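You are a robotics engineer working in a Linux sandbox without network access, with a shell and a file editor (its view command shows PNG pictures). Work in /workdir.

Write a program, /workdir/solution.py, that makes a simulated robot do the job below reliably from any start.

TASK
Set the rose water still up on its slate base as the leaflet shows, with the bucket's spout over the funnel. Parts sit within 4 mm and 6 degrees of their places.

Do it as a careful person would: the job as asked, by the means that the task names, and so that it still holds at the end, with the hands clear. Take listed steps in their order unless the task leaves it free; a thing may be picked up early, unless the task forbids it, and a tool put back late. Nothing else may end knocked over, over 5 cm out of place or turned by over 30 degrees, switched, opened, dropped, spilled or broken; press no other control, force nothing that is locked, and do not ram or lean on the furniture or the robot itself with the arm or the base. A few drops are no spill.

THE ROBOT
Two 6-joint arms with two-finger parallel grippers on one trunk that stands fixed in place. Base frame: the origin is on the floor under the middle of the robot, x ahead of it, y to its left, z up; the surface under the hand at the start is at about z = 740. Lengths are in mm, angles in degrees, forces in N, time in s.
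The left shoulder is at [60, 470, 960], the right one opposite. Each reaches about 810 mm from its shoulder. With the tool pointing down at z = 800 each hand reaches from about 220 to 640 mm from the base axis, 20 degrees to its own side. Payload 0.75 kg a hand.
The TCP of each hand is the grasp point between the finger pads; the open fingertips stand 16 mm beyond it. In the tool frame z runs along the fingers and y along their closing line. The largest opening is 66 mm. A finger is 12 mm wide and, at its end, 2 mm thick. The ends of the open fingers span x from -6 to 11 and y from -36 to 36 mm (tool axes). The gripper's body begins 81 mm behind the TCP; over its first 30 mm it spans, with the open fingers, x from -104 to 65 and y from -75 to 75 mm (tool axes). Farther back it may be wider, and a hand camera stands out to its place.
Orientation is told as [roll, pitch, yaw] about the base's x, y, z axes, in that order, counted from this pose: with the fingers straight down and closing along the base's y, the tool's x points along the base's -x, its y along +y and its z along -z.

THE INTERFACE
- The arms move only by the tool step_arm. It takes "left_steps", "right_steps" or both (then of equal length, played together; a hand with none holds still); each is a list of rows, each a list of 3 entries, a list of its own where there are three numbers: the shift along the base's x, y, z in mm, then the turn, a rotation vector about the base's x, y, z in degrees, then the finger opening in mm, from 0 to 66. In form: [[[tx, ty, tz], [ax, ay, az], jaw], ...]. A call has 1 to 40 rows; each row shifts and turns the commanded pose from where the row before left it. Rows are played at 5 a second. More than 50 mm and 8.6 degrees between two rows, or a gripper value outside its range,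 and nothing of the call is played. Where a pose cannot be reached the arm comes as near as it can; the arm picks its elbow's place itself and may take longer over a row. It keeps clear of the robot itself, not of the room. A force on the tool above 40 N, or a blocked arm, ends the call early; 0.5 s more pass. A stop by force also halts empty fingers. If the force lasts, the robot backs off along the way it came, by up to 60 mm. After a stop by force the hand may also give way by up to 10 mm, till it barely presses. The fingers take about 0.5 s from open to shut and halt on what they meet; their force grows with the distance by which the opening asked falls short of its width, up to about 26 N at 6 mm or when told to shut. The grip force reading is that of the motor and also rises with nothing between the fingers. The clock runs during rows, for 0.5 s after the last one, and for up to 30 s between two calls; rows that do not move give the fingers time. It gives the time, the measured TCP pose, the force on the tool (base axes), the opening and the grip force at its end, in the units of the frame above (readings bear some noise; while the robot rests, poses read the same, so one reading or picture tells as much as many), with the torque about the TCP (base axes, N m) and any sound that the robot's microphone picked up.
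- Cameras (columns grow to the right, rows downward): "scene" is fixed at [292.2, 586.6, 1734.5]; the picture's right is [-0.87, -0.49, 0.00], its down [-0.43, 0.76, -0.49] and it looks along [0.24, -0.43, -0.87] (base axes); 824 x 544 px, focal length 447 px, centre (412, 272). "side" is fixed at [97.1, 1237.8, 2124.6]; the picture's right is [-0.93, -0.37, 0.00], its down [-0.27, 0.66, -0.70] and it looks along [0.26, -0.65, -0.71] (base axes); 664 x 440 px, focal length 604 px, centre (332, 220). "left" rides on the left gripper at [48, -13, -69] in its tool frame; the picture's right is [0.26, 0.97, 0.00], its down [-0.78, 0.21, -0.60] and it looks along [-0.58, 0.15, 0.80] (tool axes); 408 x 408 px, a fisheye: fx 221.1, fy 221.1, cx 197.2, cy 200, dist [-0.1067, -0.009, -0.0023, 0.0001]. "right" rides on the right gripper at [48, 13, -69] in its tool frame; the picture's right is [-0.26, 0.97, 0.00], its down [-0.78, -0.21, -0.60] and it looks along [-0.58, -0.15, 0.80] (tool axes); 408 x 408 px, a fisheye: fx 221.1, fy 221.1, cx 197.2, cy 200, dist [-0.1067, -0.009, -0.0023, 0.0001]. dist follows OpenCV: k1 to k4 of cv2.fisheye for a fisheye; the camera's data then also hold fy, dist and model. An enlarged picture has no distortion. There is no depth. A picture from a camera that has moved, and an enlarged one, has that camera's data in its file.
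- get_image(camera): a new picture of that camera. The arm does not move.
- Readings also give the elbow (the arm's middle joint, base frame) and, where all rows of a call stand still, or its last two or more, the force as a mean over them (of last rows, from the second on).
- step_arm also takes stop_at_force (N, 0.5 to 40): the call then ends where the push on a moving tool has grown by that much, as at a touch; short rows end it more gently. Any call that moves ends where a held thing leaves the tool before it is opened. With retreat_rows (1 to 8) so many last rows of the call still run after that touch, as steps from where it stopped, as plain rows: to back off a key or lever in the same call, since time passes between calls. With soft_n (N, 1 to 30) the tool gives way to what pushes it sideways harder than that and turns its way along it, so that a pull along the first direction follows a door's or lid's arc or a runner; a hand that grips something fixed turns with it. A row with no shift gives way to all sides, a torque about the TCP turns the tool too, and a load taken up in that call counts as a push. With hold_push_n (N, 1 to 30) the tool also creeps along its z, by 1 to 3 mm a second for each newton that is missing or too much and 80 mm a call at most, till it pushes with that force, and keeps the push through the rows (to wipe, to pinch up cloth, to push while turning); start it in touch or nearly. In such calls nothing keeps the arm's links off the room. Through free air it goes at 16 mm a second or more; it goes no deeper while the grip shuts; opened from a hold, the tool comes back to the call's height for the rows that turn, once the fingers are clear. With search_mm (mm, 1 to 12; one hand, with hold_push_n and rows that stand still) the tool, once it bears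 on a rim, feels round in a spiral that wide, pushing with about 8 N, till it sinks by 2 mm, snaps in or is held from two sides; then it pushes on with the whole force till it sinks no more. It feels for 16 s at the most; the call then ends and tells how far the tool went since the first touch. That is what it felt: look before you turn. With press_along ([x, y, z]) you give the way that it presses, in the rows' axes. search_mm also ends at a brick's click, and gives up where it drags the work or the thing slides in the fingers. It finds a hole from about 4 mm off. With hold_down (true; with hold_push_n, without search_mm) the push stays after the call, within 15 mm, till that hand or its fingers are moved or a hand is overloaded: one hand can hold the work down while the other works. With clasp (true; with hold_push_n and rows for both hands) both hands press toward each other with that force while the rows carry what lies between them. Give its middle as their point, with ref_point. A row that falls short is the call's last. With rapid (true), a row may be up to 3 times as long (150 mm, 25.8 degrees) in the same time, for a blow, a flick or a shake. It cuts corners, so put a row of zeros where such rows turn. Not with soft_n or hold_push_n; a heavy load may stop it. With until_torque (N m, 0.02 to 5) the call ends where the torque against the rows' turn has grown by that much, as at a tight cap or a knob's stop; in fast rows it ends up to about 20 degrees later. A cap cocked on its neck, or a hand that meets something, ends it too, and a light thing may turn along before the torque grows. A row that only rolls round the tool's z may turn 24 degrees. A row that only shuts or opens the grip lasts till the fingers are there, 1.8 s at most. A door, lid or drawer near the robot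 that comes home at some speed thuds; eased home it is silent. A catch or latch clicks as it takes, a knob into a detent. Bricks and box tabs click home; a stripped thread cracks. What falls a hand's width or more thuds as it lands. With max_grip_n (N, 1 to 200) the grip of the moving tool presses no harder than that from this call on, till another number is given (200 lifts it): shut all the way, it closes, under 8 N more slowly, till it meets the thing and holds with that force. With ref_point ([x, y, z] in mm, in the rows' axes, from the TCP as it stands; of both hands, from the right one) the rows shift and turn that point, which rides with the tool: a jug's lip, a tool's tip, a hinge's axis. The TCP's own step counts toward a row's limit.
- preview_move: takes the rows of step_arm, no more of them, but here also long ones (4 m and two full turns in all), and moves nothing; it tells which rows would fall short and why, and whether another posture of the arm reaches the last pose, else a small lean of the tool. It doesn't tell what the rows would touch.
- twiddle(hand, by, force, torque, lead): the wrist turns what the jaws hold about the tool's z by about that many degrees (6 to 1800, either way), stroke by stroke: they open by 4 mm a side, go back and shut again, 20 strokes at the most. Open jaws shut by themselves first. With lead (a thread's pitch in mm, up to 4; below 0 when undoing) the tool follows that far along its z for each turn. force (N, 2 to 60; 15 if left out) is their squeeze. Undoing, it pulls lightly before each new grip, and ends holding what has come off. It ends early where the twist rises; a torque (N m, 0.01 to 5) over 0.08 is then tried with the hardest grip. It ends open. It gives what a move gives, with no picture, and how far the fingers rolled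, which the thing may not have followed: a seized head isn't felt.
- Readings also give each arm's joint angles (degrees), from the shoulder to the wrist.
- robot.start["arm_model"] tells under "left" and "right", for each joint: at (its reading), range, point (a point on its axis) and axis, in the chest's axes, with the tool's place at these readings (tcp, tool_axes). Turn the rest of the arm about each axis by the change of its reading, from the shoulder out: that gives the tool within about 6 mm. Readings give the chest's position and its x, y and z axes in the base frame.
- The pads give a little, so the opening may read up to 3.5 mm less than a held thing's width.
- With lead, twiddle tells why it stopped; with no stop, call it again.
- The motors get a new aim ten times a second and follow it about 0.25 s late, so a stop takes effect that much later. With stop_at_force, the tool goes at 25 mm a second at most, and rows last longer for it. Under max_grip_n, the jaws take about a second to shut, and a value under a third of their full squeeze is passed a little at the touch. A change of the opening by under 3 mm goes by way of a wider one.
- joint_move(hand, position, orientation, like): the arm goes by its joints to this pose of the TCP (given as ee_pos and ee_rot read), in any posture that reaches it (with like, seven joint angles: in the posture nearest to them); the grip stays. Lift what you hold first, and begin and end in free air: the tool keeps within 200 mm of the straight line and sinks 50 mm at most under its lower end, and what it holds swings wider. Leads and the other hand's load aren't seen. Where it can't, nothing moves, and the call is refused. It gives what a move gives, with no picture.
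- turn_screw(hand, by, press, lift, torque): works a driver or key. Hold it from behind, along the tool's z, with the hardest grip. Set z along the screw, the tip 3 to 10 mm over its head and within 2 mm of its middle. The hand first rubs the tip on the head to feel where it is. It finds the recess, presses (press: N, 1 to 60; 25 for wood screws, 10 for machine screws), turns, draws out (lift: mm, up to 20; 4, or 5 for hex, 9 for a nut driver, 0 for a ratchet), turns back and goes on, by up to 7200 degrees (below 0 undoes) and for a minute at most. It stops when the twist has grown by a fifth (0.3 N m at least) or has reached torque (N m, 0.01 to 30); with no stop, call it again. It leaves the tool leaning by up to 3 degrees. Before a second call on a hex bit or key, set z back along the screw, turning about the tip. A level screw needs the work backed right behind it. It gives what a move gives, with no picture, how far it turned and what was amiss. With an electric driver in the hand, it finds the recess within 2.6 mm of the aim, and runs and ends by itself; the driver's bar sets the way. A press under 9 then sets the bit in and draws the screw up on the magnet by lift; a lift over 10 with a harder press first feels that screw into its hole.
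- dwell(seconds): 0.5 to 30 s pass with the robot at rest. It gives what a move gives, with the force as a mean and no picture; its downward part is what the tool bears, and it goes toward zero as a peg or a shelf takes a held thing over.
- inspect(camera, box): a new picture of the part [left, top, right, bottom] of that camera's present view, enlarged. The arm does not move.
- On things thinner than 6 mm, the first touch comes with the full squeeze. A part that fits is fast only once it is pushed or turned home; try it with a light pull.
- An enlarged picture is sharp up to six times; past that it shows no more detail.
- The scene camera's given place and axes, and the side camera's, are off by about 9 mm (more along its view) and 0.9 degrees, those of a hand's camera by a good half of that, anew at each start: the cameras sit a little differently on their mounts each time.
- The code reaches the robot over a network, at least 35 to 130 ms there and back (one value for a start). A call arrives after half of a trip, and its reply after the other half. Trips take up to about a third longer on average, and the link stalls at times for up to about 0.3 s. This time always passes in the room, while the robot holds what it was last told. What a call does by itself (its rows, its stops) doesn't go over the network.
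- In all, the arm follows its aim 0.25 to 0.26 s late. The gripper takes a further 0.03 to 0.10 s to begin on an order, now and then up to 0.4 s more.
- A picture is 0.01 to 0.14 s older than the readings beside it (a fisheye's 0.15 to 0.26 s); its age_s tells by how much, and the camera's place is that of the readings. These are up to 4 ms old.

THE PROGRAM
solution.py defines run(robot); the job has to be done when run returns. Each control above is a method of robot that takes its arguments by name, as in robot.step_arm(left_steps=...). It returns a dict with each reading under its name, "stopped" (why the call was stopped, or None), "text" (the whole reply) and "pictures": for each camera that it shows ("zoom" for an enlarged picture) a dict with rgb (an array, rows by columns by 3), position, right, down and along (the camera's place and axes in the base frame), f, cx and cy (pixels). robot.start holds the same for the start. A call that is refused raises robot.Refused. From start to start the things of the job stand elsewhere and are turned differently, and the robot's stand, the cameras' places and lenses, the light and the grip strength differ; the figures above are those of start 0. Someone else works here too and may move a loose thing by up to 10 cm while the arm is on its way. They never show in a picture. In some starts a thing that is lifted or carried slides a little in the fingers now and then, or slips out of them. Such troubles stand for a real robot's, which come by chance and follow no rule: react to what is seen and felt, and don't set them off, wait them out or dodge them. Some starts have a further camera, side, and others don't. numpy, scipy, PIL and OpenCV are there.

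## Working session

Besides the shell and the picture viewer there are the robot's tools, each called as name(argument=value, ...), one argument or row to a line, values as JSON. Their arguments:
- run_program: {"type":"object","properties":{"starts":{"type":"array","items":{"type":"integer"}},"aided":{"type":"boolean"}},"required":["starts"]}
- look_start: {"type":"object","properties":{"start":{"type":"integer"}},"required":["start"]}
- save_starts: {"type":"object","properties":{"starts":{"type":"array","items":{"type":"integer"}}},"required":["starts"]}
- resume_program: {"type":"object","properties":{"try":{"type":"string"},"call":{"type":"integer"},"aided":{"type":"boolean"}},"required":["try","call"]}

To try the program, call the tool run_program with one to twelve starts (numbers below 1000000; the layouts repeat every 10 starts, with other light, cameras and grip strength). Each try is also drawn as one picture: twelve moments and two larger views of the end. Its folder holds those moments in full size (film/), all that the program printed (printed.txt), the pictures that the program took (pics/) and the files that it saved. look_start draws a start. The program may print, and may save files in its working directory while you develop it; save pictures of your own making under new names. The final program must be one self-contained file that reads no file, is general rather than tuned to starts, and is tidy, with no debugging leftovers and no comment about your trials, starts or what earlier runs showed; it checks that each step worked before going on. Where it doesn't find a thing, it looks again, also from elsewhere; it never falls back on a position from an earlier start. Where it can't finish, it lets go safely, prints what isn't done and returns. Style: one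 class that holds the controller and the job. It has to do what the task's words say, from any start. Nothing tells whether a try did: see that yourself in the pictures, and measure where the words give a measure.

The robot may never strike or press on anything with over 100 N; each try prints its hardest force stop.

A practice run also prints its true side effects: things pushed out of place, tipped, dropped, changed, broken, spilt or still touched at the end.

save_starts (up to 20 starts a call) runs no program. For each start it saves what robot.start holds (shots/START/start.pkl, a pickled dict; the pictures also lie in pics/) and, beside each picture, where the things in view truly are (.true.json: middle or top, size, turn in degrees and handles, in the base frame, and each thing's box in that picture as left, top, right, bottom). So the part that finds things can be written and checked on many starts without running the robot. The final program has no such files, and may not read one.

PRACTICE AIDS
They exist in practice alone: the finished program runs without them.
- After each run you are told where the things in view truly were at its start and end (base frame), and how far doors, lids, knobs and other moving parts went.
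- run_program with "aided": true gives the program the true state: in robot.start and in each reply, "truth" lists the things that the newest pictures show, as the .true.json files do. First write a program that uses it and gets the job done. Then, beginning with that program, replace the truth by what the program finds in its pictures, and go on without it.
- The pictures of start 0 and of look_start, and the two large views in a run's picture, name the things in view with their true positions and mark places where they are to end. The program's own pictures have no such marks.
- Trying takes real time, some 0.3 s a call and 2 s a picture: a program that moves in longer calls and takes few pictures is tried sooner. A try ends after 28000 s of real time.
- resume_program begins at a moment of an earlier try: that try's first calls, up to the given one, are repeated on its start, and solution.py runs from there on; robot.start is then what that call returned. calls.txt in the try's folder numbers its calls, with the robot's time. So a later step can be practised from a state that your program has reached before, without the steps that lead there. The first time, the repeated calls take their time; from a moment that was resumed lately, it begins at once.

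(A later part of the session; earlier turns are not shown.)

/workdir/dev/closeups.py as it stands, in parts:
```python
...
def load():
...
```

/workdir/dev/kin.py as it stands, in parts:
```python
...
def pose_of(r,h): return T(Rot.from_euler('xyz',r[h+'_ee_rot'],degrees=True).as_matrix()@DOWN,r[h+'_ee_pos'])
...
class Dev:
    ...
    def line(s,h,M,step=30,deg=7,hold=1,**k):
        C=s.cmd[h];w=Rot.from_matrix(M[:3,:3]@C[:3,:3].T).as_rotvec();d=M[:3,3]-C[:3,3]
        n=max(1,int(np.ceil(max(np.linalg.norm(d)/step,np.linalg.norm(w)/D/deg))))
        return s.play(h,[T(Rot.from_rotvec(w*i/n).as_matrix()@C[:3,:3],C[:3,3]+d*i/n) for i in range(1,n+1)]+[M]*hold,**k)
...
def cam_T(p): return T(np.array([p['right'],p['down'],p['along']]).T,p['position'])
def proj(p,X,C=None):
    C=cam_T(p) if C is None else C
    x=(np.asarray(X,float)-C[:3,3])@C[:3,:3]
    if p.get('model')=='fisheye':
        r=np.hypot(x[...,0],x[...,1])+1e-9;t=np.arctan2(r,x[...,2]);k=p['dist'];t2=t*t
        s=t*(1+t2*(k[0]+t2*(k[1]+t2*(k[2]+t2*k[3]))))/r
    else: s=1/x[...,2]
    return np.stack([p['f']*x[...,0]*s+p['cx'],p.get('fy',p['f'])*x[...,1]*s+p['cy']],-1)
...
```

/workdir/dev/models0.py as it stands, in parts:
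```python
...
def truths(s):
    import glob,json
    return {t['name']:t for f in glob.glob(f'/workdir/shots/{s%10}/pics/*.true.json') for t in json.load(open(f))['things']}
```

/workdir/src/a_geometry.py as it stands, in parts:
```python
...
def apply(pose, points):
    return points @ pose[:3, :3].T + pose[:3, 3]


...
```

View /workdir/view/a.png

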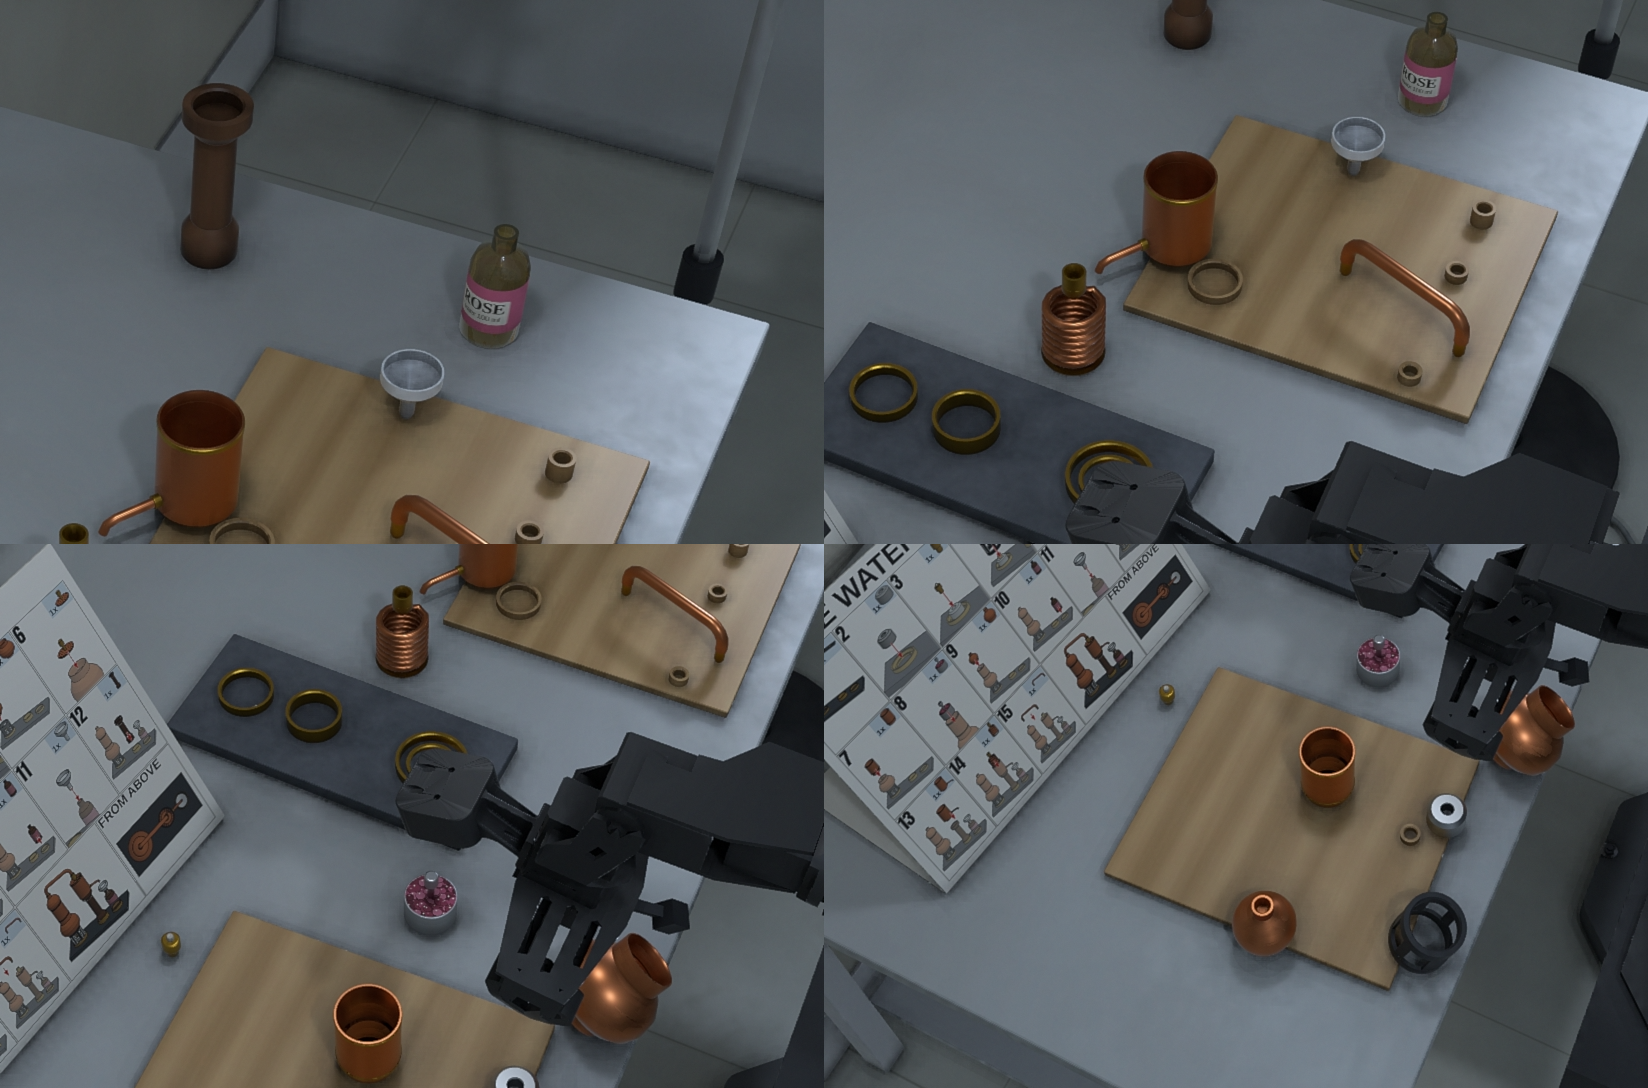

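View /workdir/view/b.png

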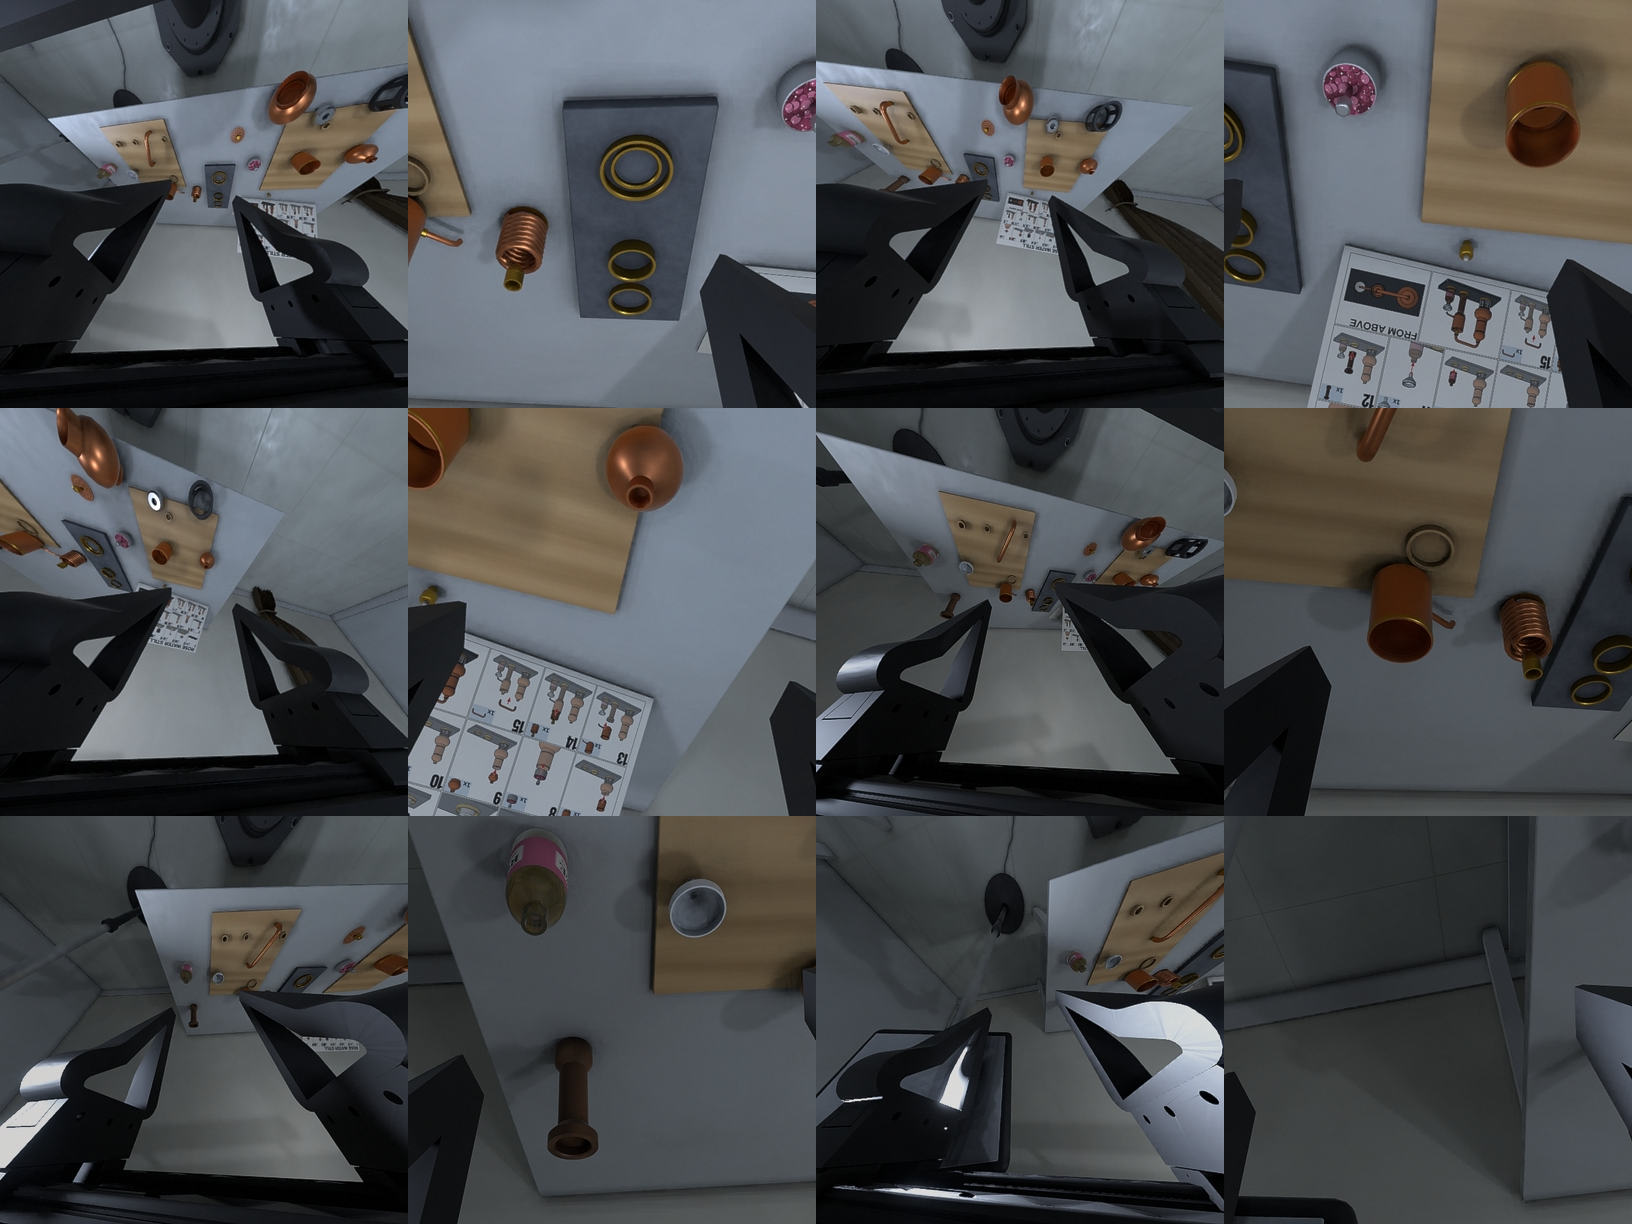

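```bash
cd /workdir/dev; export OMP_NUM_THREADS=1 OPENBLAS_NUM_THREADS=1; cat armfit.py | head -40; cat armfit2.py; cat f_mount.py; sed -n 1,40p fitprof.py; python - <<'E'
from models0 import truths
print([t for s in range(20) for t in truths(s).values() if 'leaf' in t['name']][:2])
print([t for s in range(20) for t in truths(s).values() if 'board' in t['name']][:2])
E
```

```text
import sys;sys.path.insert(0,'/workdir/src')
from a_geometry import *
import pickle,kin
from scipy.optimize import least_squares
np.set_printoptions(precision=2,suppress=True,linewidth=170)
def chain(h,q):
    s=kin.SG[h];q=np.asarray(q)*DEG;M=shift((60,-s*470,960));ax=[];pt=[];Ms=[]
    for a,off,qq in zip((s*EZ,EY,EY,s*EZ,EY,s*EZ),((0,0,0),(0,0,0),(60,0,300),(0,0,200),(0,0,100),(0,0,69.7)),q):
        M=M@frame(turn(a*qq),off);ax.append(M[:3,:3]@a);pt.append(M[:3,3]);Ms.append(M)
    return M@shift((0,0,130)),np.array(ax),np.array(pt),Ms
MASS=[(1,.8,(20,0,206)),(2,.79,(0,0,106)),(3,.32,(0,0,51)),(4,.41,(-10,0,47)),(5,.8,(-15,0,45))]
def grav(h,q):
    M,ax,pt,Ms=chain(h,q);t=np.zeros(6)
    for k,m,c in MASS:
        c=apply(Ms[k],np.array(c,float));t[:k+1]+=np.sum(np.cross(c-pt[:k+1],-EZ*m*9.81)*ax[:k+1],1)/1000
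    return t
def resid(o,h,v,use):
    q=o['j'];g=grav(h,q);dq=v[:6].copy()
    if 'flex' in use:dq+=v[12:18]*g
    if 'sign' in use:dq+=v[18:24]*np.tanh(g/.02)
    if 'lag' in use:dq+=v[24:30]*np.tanh(o['lag']/.1)
    if 'scale' in use:dq+=v[30:36]*(q-[40,10,90,0,60,0])/100
    Tt=chain(h,q+dq)[0]@inverse(chain(h,q)[0])@o['T']
    if 'base' in use:Tt=nudge(Tt,np.r_[v[36:39],v[39:42]*DEG],np.array([60,-kin.SG[h]*470,960]))
    mount=inverse(o['T'])@o['C0'];C=Tt@nudge(mount,np.r_[v[6:9],v[9:12]*DEG],mount[:3,3])
    pv=Tt[:3,3]+40*Tt[:3,2];Dm=o['C']@inverse(C)
    return np.r_[apply(Dm,pv)-pv,turn_vector(Dm[:3,:3])/DEG]
if __name__=='__main__':
  for run in('004_start0','004_start10'):
    O=pickle.load(open(f'cam_{run}.pkl','rb'))
    for h in('left','right'):
        A=[o for o in O if o['h']==h and o['tag']=='cal'];prev=None
        for o in A:o['lag']=kin.ik(h,o['cmd'],o['j'])-o['j']
        m=np.mean([o['lag'] for o in A],0)
        for o in A:o['lag']=o['lag']-m
        print(run,h,'raw',np.array([resid(o,h,np.zeros(42),'') for o in A]).mean(0))
        for use in('','flex','flex sign','flex sign lag','flex sign lag scale','flex sign lag base'):
            f=lambda v:np.r_[np.concatenate([resid(o,h,v,use)/[.6,.6,.6,.15,.15,.15] for o in A]),v/3]
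            r=least_squares(f,np.zeros(42),max_nfev=6);R=np.array([resid(o,h,r.x,use) for o in A])
            print('  %-20s'%use,R.std(0))
from armfit import *
def design(o,h):
    q=o['j'];M,ax,pt,Ms=chain(h,q);g=grav(h,q);Tt=o['T'];pv=Tt[:3,3]+40*Tt[:3,2];Dm=o['C']@inverse(o['C0'])
    y=np.r_[apply(Dm,pv)-pv,turn_vector(Dm[:3,:3])/DEG]
    rot=lambda a,p:np.r_[np.cross(a,pv-p)*DEG,a];tr=lambda a:np.r_[a,0,0,0]
    J=np.array([rot(a,p) for a,p in zip(ax,pt)]).T;C=o['C0'];sh=np.array([60,-kin.SG[h]*470,960])
    X=dict(off=J*1.5,mount=np.array([tr(a)*4 for a in Tt[:3,:3].T]+[rot(a,C[:3,3])*.6 for a in Tt[:3,:3].T]).T,
      flex=J*g*[0,.2,.2,1,1,2],sign=J*np.tanh(g/.02)*.4,lag=J*np.tanh(o['lag']/.1)*.2,scale=J*(q-[40,10,90,0,60,0])/100,
      basep=np.array([tr(a)*3 for a in np.eye(3)]).T,baser=np.array([rot(a,sh)*.5 for a in np.eye(3)]).T,
      link=np.array([tr(a)*2 for k in(1,2,4) for a in Ms[k][:3,:3].T]).T,
      axes=np.array([rot(a,pt[k])*.5 for k in(1,2,3,4,5) for a in Ms[k][:3,:3].T]).T,
      ecc=np.hstack([J*np.sin(q*DEG),J*np.cos(q*DEG)])*.7,ecc2=np.hstack([J*np.sin(2*q*DEG),J*np.cos(2*q*DEG)])*.3,
      ecc4=np.hstack([J*np.sin(4*q*DEG),J*np.cos(4*q*DEG)])*.2)
    return y,X,J
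if __name__=='__main__':
  Dt=[]
  for run in('004_start0','004_start10'):
    O=pickle.load(open(f'camb_{run}.pkl','rb'))
    for h in('left','right'):
        A=[o for o in O if o['h']==h and o['tag']=='cal']
        for o in A:o['lag']=kin.ik(h,o['cmd'],o['j'])-o['j']
        m=np.mean([o['lag'] for o in A],0)
        for o in A:o['lag']=o['lag']-m
        Dt.append((A,h,[design(o,h) for o in A]))
  W=1/np.array([.8,.8,.8,.2,.2,.2])
  def cv(use,show=False):
    out=[]
    for A,h,Ds in Dt:
        Y=np.array([d[0]*W for d in Ds]);X=np.array([np.hstack([d[1][k] for k in use.split()])*W[:,None] for d in Ds]);R=[]
        for i in range(len(Y)):
            k=np.arange(len(Y))!=i;x=X[k].reshape(-1,X.shape[2]);b=np.linalg.solve(x.T@x+np.eye(x.shape[1]),x.T@Y[k].ravel());R.append((Y[i]-X[i]@b)/W)
        R=np.array(R);out+=[np.sqrt((R[:,:3]**2).mean()),np.sqrt((R[:,3:]**2).mean())]
        if show:print(R.T)
    print('%-50s'%use,np.array(out),np.mean(out[::2]).round(2))
  for A,h,Ds in Dt[:2]:print(np.array([np.sqrt(np.trace(np.linalg.inv(o['H'])[:3,:3])) for o in A]))
  cv('off mount')
  for k in 'flex sign lag scale basep baser link axes ecc ecc2 ecc4'.split():cv('off mount '+k)
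  for k in 'sign lag scale baser link axes ecc ecc2 ecc4'.split():cv('off mount flex basep '+k)
  cv('off mount flex basep baser link sign lag ecc ecc2 axes')
from camfit import *
np.set_printoptions(precision=2,suppress=True,linewidth=170)
def lines3(w):
    X=[];T=[];S=[]
    for s in(1,-1):
        g=w/2+.27
        lo=np.array([(-1.45,g,16),(8.3,g,16),(8.3,g+1.2,16),(-1.45,g+1.2,16)])*[1,s,1];hi=np.array([(-19,g+4.8,-30),(17.3,g+4.8,-30),(17.3,g+21.8,-30),(-19,g+21.8,-30)])*[1,s,1]
        for a,b,n in((lo[0],hi[0],40),(lo[1],hi[1],40),(lo[2],hi[2],40),(lo[0],lo[1],6)):
            f=(np.arange(n)+.5)/n;X.append(a+f[:,None]*(b-a));T.append(np.tile(unit(b-a),(n,1)))
    X=np.vstack(X);return dict(p=X,t=np.vstack(T),sil=np.ones(len(X),bool))
def fitm(p,C,E):
    rng=np.random.default_rng(0);X=E['p'][::2];u=proj(p,X,C);t=unit(proj(p,X+.1*E['t'][::2],C)-u);J=Jcam(p,C,X);C0=C
    b=np.round((np.arctan2(t[:,1],t[:,0])+np.pi/2)/(np.pi/8)).astype(int)%8;mu=np.zeros(6);P=np.diag([5**2]*3+[(.5*DEG)**2]*3)
    for blur in(3,2,2,1.5):
        M=maps(p,blur);d=rng.multivariate_normal(mu,P,4000);w=(u+(J@d.T).transpose(2,0,1)).astype(int)+1
        S=M[b,np.clip(w[...,1],0,M.shape[1]-1),np.clip(w[...,0],0,M.shape[2]-1)].mean(1);k=np.argsort(-S)[:40];mu=d[k[:6]].mean(0);P=np.cov(d[k].T)*1.3+np.diag([.1]*3+[1e-5]*3)
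    C=nudge(C,mu,C[:3,3]);Pi=np.diag([.001]*3+[300]*3)
    for sig in(3,3,2,2,2,1.5,1.5,1,1,1,.7,.7,.7,.7,.7):
        n,r,w=measure(p,C,E,sig);J=np.einsum('ij,ijk->ik',n,Jcam(p,C,E['p']));d=np.r_[C[:3,3]-C0[:3,3],turn_vector(C[:3,:3]@C0[:3,:3].T)]
        C=nudge(C,np.linalg.solve((J.T*w)@J+Pi,(J.T*w)@r-Pi@d),C[:3,3])
    return C,d/[1,1,1,DEG,DEG,DEG],w.mean(),np.sqrt((w*r*r).sum()/w.sum())
if __name__=='__main__':
  ims=[];R={'left':[],'right':[]}
  for s in range(20):
    st=pickle.load(open(f'/workdir/shots/{s}/start.pkl','rb'))
    for h in('left','right'):
        p=st['pictures'][h];C0=inverse(pose_of(st,h))@cam_T(p);E=lines3(66);C,d,q,rms=fitm(p,C0,E)
        if s in(0,10):print(s,h,d,q,rms)
        R[h].append(np.r_[d,q,rms])
        if s in(0,1):ims.append(show(p,C,E)[110:340])
  for h in R:r=np.array(R[h]);print(h,np.median(r,0),r.std(0),r[:,6])
  L=pickle.load(open('/workdir/runs/006_start10/log.pkl','rb'))
  for l in L:
    if l['kind']=='pic' and l['tag']=='jaw':
        p=l['pic'];C0=inverse(pose_of(l['rep'],'left'))@cam_T(p);E=lines3(l['rep']['left_grip_width']);u=proj(p,E['p'],C0);k=(u>25).all(1)&(u<385).all(1);E={a:b[k] for a,b in E.items()}
        if k.sum()<60:continue
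        C,d,q,rms=fitm(p,C0,E);print(l['rep']['left_grip_width'],p.get('model'),d,'%.2f %.2f'%(q,rms))
  sheet(ims,4)
import sys;sys.path.insert(0,'/workdir/dev')
from closeups import *
from geo0 import *
import importlib,prof0
def feat(p):
    if 'F' not in p:
        L=np.log(p['rgb'].astype('f4')+12);m=L.mean(2,keepdims=True)
        p['F']=cv2.GaussianBlur(np.concatenate([m,2*(L-m)],2),(0,0),.8)
    return p['F']
def lin(p):
    if 'G' not in p:
        L=p['rgb'].astype('f4');m=L.mean(2,keepdims=True)
        p['G']=cv2.GaussianBlur(np.concatenate([m,1.7*(L-m)],2),(0,0),.6)
    return p['G']
def lines(p,C,B,E,R):
    X=E['p']@B[:3,:3].T+B[:3,3];u=proj(p,X,C);t=unit(proj(p,X+.1*E['t']@B[:3,:3].T,C)-u);n=t[:,::-1]*[1,-1]
    s=np.arange(-R,R+.1,.5);F=lin(p);S=0
    for k in(-1.5,0,1.5):
        w=(u[:,None]+s[:,None]*n[:,None]+k*t[:,None]-.5).astype('f4');S=S+cv2.remap(F,w[...,0],w[...,1],cv2.INTER_LINEAR,borderMode=cv2.BORDER_REPLICATE)/3
    g=np.linalg.norm(S[:,2:]-S[:,:-2],axis=-1);s=s[1:-1]
    pk=(g[:,1:-1]>=g[:,2:])&(g[:,1:-1]>g[:,:-2]);off=.25*(g[:,2:]-g[:,:-2])/(2*g[:,1:-1]-g[:,2:]-g[:,:-2]+1e-9)
    g=g[:,1:-1]/(S[:,2:-2,0]+12);w=pk*g**2/(g**2+.04**2)*(g>.008)
    return X,u,n,s[1:-1]+np.clip(off,-.3,.3),w
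def jac(p,C,X,n,dX): return np.sum((proj(p,X+.01*dX,C)-proj(p,X,C))*n,-1)*100
def meas(p,C,B,prims,sig,c0):
    E=contour(prims,np.linalg.inv(B)[:3]@C[:,3]);sc=p['f']/((B[:3,3]+c0@B[:3,:3].T-C[:3,3])@C[:3,2])
    X,u,n,s,w=lines(p,C,B,E,max(3,3*sig*sc))
    w=w*np.exp(-.5*(s/max(.6,sig*sc))**2);W=w.sum(1);r=(w*s).sum(1)/(W+1e-9)
    H,Wd=p['rgb'].shape[:2]
    wt=W/(W+.15)*np.where(E['sil'],1,.4)*((u>2).all(1)&(u[:,0]<Wd-2)&(u[:,1]<H-2))*E['len']
    o=B[:3,:3]@c0+B[:3,3]
    J=np.stack([jac(p,C,X,n,e) for e in np.eye(3)]+[jac(p,C,X,n,np.cross(e,X-o)) for e in np.eye(3)],1)
    return E,X,n,r/sc,wt,J/sc,o,sc
def step(B,o,d): R=Rot.from_rotvec(d[3:]).as_matrix();return T(R,o+d[:3]-R@o)@B
def search(p,C,B,prims,c0,rng=22):
    best=None;F=feat(p);gx=cv2.Sobel(F,-1,1,0)/8;gy=cv2.Sobel(F,-1,0,1)/8
    o=B[:3,:3]@c0+B[:3,3];v=unit(o-C[:3,3]);ex=unit(np.cross(v,C[:3,1]));ey=np.cross(v,ex)
    E=contour(prims,np.linalg.inv(B)[:3]@C[:,3]);k=np.nonzero(E['sil'])[0];k=k[::max(1,len(k)//120)]
    X=E['p'][k]@B[:3,:3].T+B[:3,3];u=proj(p,X,C);t=unit(proj(p,X+.1*E['t'][k]@B[:3,:3].T,C)-u)
    sc=p['f']/((o-C[:3,3])@C[:3,2]);M=[]
[]
[{'name': 'boiler parts board', 'centre': [471.0, 294.0, 748.0], 'size': [250.0, 290.0, 17.0], 'yaw': -90.0, 'tilt': 0, 'foot_top_z': [740.0, 757.0], 'box': [142, 68, 332, 244]}, {'name': 'cooler parts board', 'centre': [490.0, -385.0, 752.0], 'size': [250.0, 290.0, 25.0], 'yaw': -90.0, 'tilt': 0, 'foot_top_z': [740.0, 765.0], 'box': [-9, 74, 72, 206]}]
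```

```bash
cd /workdir/dev; export OMP_NUM_THREADS=1 OPENBLAS_NUM_THREADS=1; python armfit2.py 2>&1 | tail -24; sed -n '/def key/,$p' models0.py; python - <<'E'
import json,glob
for s in range(20):
  for f in glob.glob(f'/workdir/shots/{s}/pics/*.true.json'):
    for t in json.load(open(f))['things']:
        if 'leaf' in t['name'].lower() or not any(k in t['name'] for k in 'slate burner wick stand pot sieve column basket dome bottle funnel pillar bucket coil pipe board'.split()):print(s,t)
E
```

```text
[0.54 0.65 0.37 0.56 0.61 0.41 0.59 0.65 0.72 0.26 0.56 0.55 0.6  0.66 0.54 0.75 0.53 0.64 0.69 0.34 0.45 0.3 ]
[0.78 0.66 0.59 0.57 0.64 0.59 0.32 0.59 0.57 0.34 0.84 0.7  0.65 0.66 0.64 0.75 0.57 0.62 0.49 0.73 0.63 0.51]
off mount                                          [1.76 0.24 0.87 0.16 1.84 0.21 0.64 0.16] 1.28
off mount flex                                     [1.52 0.25 0.85 0.15 1.52 0.22 0.65 0.16] 1.14
off mount sign                                     [1.72 0.26 0.87 0.16 1.8  0.22 0.65 0.16] 1.26
off mount lag                                      [1.8  0.25 0.89 0.17 1.88 0.22 0.65 0.16] 1.3
off mount scale                                    [0.96 0.27 0.81 0.15 1.03 0.22 0.6  0.16] 0.85
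off mount basep                                    [0.8  0.19 0.9  0.16 0.85 0.16 0.68 0.16] 0.81
off mount baser                                    [1.69 0.19 0.87 0.15 1.74 0.17 0.65 0.16] 1.24
off mount link                                     [1.51 0.21 1.   0.16 1.53 0.17 0.7  0.16] 1.19
off mount axes                                     [1.77 0.23 0.91 0.16 1.84 0.19 0.67 0.16] 1.3
off mount ecc                                      [0.94 0.28 0.78 0.16 0.99 0.23 0.6  0.16] 0.83
off mount ecc2                                     [0.93 0.26 0.78 0.17 0.98 0.23 0.61 0.16] 0.83
off mount ecc4                                     [1.08 0.26 0.79 0.17 1.11 0.22 0.63 0.16] 0.9
off mount flex basep sign                          [0.8  0.19 0.9  0.16 0.87 0.16 0.69 0.16] 0.81
off mount flex basep lag                           [0.83 0.19 0.91 0.16 0.9  0.17 0.7  0.16] 0.84
off mount flex basep scale                         [0.66 0.2  0.85 0.15 0.74 0.17 0.63 0.16] 0.72
off mount flex basep baser                         [0.79 0.17 0.86 0.14 0.83 0.13 0.68 0.15] 0.79
off mount flex basep link                          [0.69 0.19 0.91 0.16 0.76 0.16 0.63 0.15] 0.75
off mount flex basep axes                          [0.79 0.19 0.93 0.15 0.86 0.16 0.7  0.16] 0.82
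off mount flex basep ecc                           [0.68 0.21 0.84 0.16 0.75 0.17 0.64 0.16] 0.73
off mount flex basep ecc2                          [0.68 0.21 0.84 0.17 0.74 0.17 0.65 0.16] 0.73
off mount flex basep ecc4                          [0.73 0.21 0.81 0.17 0.79 0.18 0.65 0.16] 0.75
off mount flex basep baser link sign lag ecc ecc2 axes [0.65 0.22 0.96 0.17 0.68 0.16 0.67 0.16] 0.74
def key(name):
    for k in('board','slate','stand','pot','burner','wick','sieve','column','basket','dome','bottle','funnel','pillar','bucket','coil','pipe'):
        if k in name:return k
def truth_pose(t):
    sh=SH[key(t['name'])];R=turn(EZ*t['yaw']*DEG);c=np.array(t['centre'],float);c[2]=t['foot_top_z'][0]
    return frame(R,c-R@(sh.centre*[1,1,0]))
def truths(s):
    import glob,json
    return {t['name']:t for f in glob.glob(f'/workdir/shots/{s%10}/pics/*.true.json') for t in json.load(open(f))['things']}
```

```bash
cd /workdir/dev; export OMP_NUM_THREADS=1 OPENBLAS_NUM_THREADS=1; cat > grip_view.py <<'E'
from armfit import *
from kin import *
import sys
L=pickle.load(open('/workdir/runs/006_start10/log.pkl','rb'))
P=[l for l in L if l['kind']=='pic' and l['tag']!='jaw']
print([(i,l['tag'],l['cam'],round(l['pic']['f'])) for i,l in enumerate(P)])
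E
python grip_view.py; sed -n 1,40p exp3.py
```

```text
[(0, '', 'right', 221), (1, 'grip', 'right', 418), (2, 'grip', 'right', 1030), (3, 'grip', 'scene', 2386), (4, '', 'right', 221), (5, 'grip', 'right', 418), (6, 'grip', 'right', 1032), (7, 'grip', 'scene', 2386), (8, '', 'right', 221), (9, 'grip', 'right', 419), (10, 'grip', 'right', 1032), (11, 'grip', 'scene', 2386), (12, '', 'right', 221), (13, 'grip', 'right', 419), (14, 'grip', 'right', 1032), (15, 'grip', 'scene', 2386), (16, '', 'right', 221), (17, 'grip', 'right', 420), (18, 'grip', 'right', 1032), (19, 'grip', 'scene', 2386), (20, '', 'right', 221), (21, 'grip', 'right', 420), (22, 'grip', 'right', 1032), (23, 'grip', 'scene', 2386), (24, '', 'right', 221), (25, 'grip', 'right', 421), (26, 'grip', 'right', 1034), (27, 'grip', 'scene', 2386), (28, '', 'right', 221), (29, 'grip', 'right', 421), (30, 'grip', 'right', 1034), (31, 'grip', 'scene', 2386)]
import os,json,glob
def run(robot):
    st=int(os.getcwd().split('start')[-1])
    d=Dev(robot); rng=np.random.default_rng(0)
    sc=robot.start['pictures']['scene']
    if st==20:
        h='left'
        d.joint('right',tool([300,-450,1050],0,0,0))
        for M in [tool([500,60,900],-43,25,0),tool([400,330,900],-22,0,20)]:
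            d.joint(h,M,tag='big'); q0=ik(h,M,q_of(d.last,h))
            x=0
            d.pic(h,tag='tri')
            for i,dd in enumerate([.5]*4+[-.2]*14+[.2]*14+[-.1]*18):
                x+=dd
                d.play(h,[fk(h,q0+x*np.array([1,1,-1,1,1,1]))],tag='tri')
                if i%3==2:d.pic(h,tag='tri')
            for i in range(3):
                d.last=robot.dwell(seconds=3);d.log.append(dict(kind='move',tag='tri',hand=h,n=0,rep=d.last,cmd={h:d.cmd[h].copy() for h in SG},wall=0))
        return d.save()
    if st==10:
        # left gripper seen from the right hand's camera and the scene camera
        R0=robot.start['pictures']['right'];mount=np.linalg.inv(pose_of(robot.start,'right'))@cam_T(R0)
        d.joint('right',tool([440,-90,1000],90,52,0))
        for roll in (-45,0,45,90,135):
          for jaw in ((66,20) if roll in(45,-45,135) else (66,)):
            d.jaw['left']=jaw
            d.joint('left',tool([440,130,960],-42,0,roll),hold=4)
            p=d.pic('right');c=d.cmd['left'][:3,3]+[0,0,70]
            d.pic('right',box_of(p,c,130),tag='grip')
            d.pic('right',box_of(p,c-[0,0,50],60),tag='grip')
            d.pic('scene',box_of(sc,c,130),tag='grip')
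        for jaw in (66,55,45,30,15,0):
            d.jaw['left']=jaw;d.line('left',d.cmd['left'],hold=4);d.pic('left',tag='jaw');d.pic('left',[100,70,310,280],tag='jaw')
        return d.save()
    things={};skip=['sieve plate','copper pot','brass wick holder']
    for f in glob.glob(f'/workdir/shots/{st%10}/pics/*.true.json'):
        for t in json.load(open(f))['things']:things[t['name']]=t
    sl=things.pop('slate still base');u=np.array([np.cos(sl['yaw']*D),np.sin(sl['yaw']*D),0])
    for k,x in enumerate((-90,32,102)):things[f'ring{k}']=dict(centre=(np.array(sl['centre'])+u*x+[0,0,8]).tolist(),size=[70,70,20],foot_top_z=[760,775])
    G=np.array([[x,y,z] for x in(-104,-50,0,65) for y in(-75,0,75) for z in(-81,-140)]+[[0,y,z] for y in(-40,0,40) for z in(16,-30)]+[[60,0,-55]]+[[x,y,z] for x in(-40,40) for y in(-40,40) for z in(-200,)],float)
```

```bash
cd /workdir/dev; export OMP_NUM_THREADS=1 OPENBLAS_NUM_THREADS=1; cat > grip_view.py <<'E'
from armfit import *
from kin import *
import sys
L=pickle.load(open('/workdir/runs/006_start10/log.pkl','rb'))
P=[l for l in L if l['kind']=='pic' and l['tag']!='jaw']
ims=[]
for i,tip in((1,0),(9,0),(13,0),(21,0),(25,0),(17,0)):
    l=P[i];p=l['pic'];Tl=pose_of(l['rep'],'left');C=cam_T(p)
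    im=cv2.resize(p['rgb'],None,fx=1.33,fy=1.33,interpolation=cv2.INTER_CUBIC);im=(255*(im/255.)**.55).astype(np.uint8)
    def ln(a,b,c):
        u=(proj(p,apply(Tl,np.array([a,b],float)))*1.33).astype(int);cv2.line(im,tuple(u[0]),tuple(u[1]),c,1)
    def bx(xs,ys,zs,c):
        for y in ys:
            for z in zs:ln((xs[0],y,z),(xs[1],y,z),c)
        for x in xs:
            for z in zs:ln((x,ys[0],z),(x,ys[1],z),c)
            for y in ys:ln((x,y,zs[0]),(x,y,zs[1]),c)
    bx((-104,65),(-75,75),(-81,-111),(0,255,0));ln((0,-33,16),(0,33,16),(255,0,0));ln((0,0,16),(0,0,-300),(255,0,0));bx((45,51),(-16,-10),(-72,-66),(255,255,0))
    ims.append(im[:540,:540])
cv2.imwrite('/workdir/view/a.png',np.vstack([np.hstack(ims[:3]),np.hstack(ims[3:])])[...,::-1])
E
python grip_view.py
```

```text
(no output)
```

View /workdir/view/a.png

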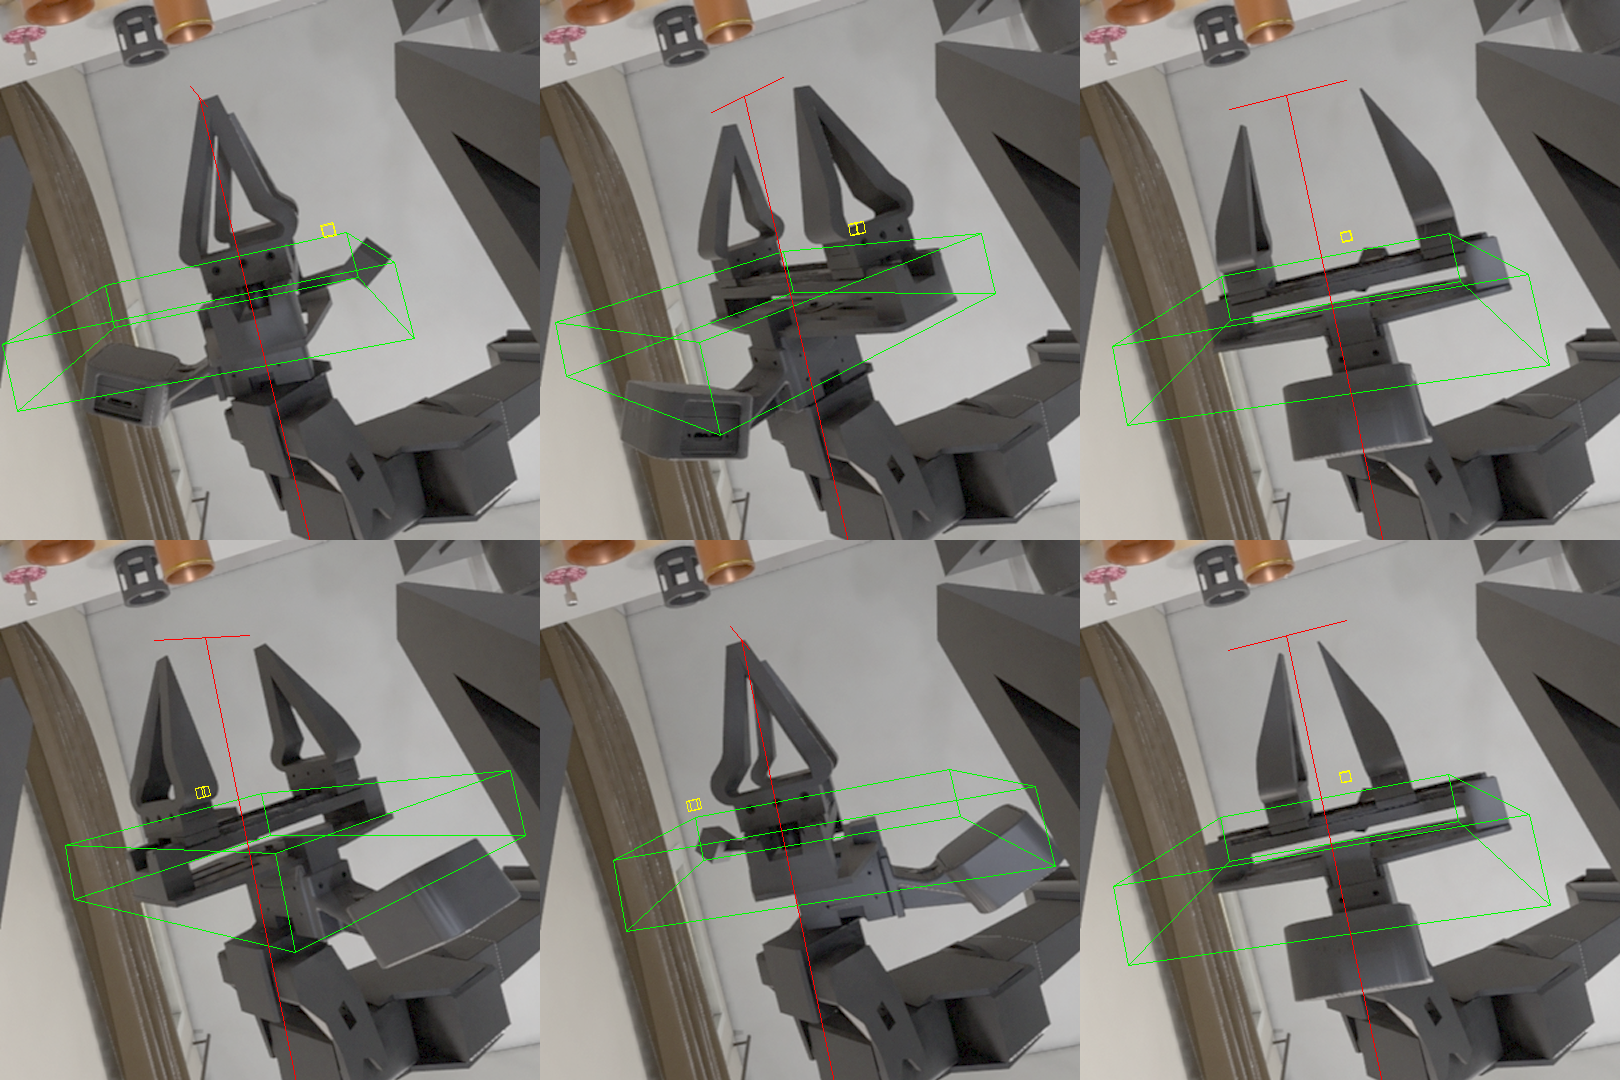

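```bash
cd /workdir; export OMP_NUM_THREADS=1 OPENBLAS_NUM_THREADS=1; python - <<'E'
import pickle,numpy as np
np.set_printoptions(precision=1,suppress=True,linewidth=170)
for s in (0,3,7,14):
    st=pickle.load(open(f'shots/{s}/start.pkl','rb'))
    m=st['arm_model']['left'];print(s,st['chest position'],{k:(v if k!='joints' else None) for k,v in m.items()} if s==0 else '',[ (np.array(j['point']),j['range']) for j in m['joints']][:2] if 'joints' in m else m.keys())
print([k for k in st if k not in('pictures','arm_model','text')])
P=np.array([[pickle.load(open(f'shots/{s}/start.pkl','rb'))['pictures'][c]['position'] for c in('scene','side')] for s in range(20)]).reshape(20,6);print(P.astype(int)[:20:2].tolist())
L=pickle.load(open('runs/007_start18/log.pkl','rb'))
from dev.kin import *
for l in [l for l in L if l['kind']=='pic' and l['tag']=='part'][:3]+[l for l in L if l['kind']=='pic' and l['tag']=='tile'][:1]:
    p=l['pic'];b=np.array(l['box']);print(b,p['f'],p['cx'],p['cy'],p['rgb'].shape)
    if l['cam']!='scene':
        import cv2;p0=L[0]['rep']['pictures'][l['cam']];K=np.array([[p0['f'],0,p0['cx']],[0,p0['fy'],p0['cy']],[0,0,1]])
        c=np.array([[b[0],b[1]],[b[2],b[1]],[b[2],b[3]],[b[0],b[3]],[(b[0]+b[2])/2,(b[1]+b[3])/2]])
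        print((cv2.fisheye.undistortPoints(c[None],K,np.array(p0['dist']))[0]*p['f']+[p['cx'],p['cy']]).ravel())
E
```

```text
0 [0.0, -0.2, 959.9] {'at': [40.84, 10.25, 0.0, 93.35, 0.04, 77.64, 40.65], 'range': [[-175.0, 175.0], [-104.0, 70.0], [0.0, 0.0], [2.0, 178.0], [-175.0, 175.0], [-105.0, 126.0], [-175.0, 175.0]], 'point': [[60.0, 470.0, -48.0], [60.0, 470.0, 0.0], [60.0, 470.0, 0.0], [144.7, 396.8, 284.6], [291.8, 269.6, 237.6], [365.3, 206.1, 214.0], [363.5, 207.5, 109.3]], 'axis': [[0.0, 0.0, -1.0], [0.654, 0.7565, 0.0], [0.0, 0.0, 0.0], [0.654, 0.7565, 0.0], [-0.7353, 0.6356, 0.2352], [0.6539, 0.7566, -0.0007], [0.0169, -0.0137, 0.9998]], 'slides': [False, False, False, False, False, False, False], 'tcp': [362.0, 208.8, 14.3], 'tool_axes': [[-0.9999, 0.0023, 0.0161], [0.0025, 0.9999, 0.0136], [-0.0161, 0.0137, -0.9998]]} dict_keys(['at', 'range', 'point', 'axis', 'slides', 'tcp', 'tool_axes'])
3 [-0.1, -0.0, 960.3]  dict_keys(['at', 'range', 'point', 'axis', 'slides', 'tcp', 'tool_axes'])
7 [0.1, -0.0, 960.0]  dict_keys(['at', 'range', 'point', 'axis', 'slides', 'tcp', 'tool_axes'])
14 [0.1, -0.0, 960.0]  dict_keys(['at', 'range', 'point', 'axis', 'slides', 'tcp', 'tool_axes'])
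['stopped', 't', 'left_ee_pos', 'left_ee_rot', 'left_ft_force', 'left_ft_torque', 'left_grip_width', 'left_gripper_force', 'left_joint angles', 'left_elbow', 'right_ee_pos', 'right_ee_rot', 'right_ft_force', 'right_ft_torque', 'right_grip_width', 'right_gripper_force', 'right_joint angles', 'right_elbow', 'chest position', 'chest axes']
[[292, 586, 1734, 97, 1237, 2124], [-308, -618, 1440, 673, 600, 1651], [107, 735, 1522, 155, -725, 1740], [-130, 996, 2241, 804, 514, 1669], [306, 755, 1731, 663, 1250, 1683], [214, 679, 1633, 51, 1120, 2222], [605, 681, 1600, -152, -610, 1601], [-438, 653, 1765, 363, 769, 1557], [770, 516, 1684, -24, 728, 1957], [190, 998, 1966, -113, -338, 1706]]
[201.4  27.7 293.5 104. ] 435.2 27.5 614.6 (408, 408, 3)
[ 39.6 119.5 371.3  -0.7 259.2 383.5  36.6 407.7 151.9 282.6]
[141.1 144.2 213.8 203.7] 1175.3 316.5 351.1 (408, 408, 3)
[  0.1  36.  407.6  44.7 405.  370.9   9.6 371.5 210.6 211.2]
[197.4  18.6 293.1  93.8] 366.8 43.7 604.9 (408, 408, 3)
[ 44.3 136.4 363.6  -0.2 243.5 383.7  44.2 407.7 147.6 294.1]
[406.6  64.8 632.4 214.5] 2417.6 21.4 753.0 (544, 824, 3)
```

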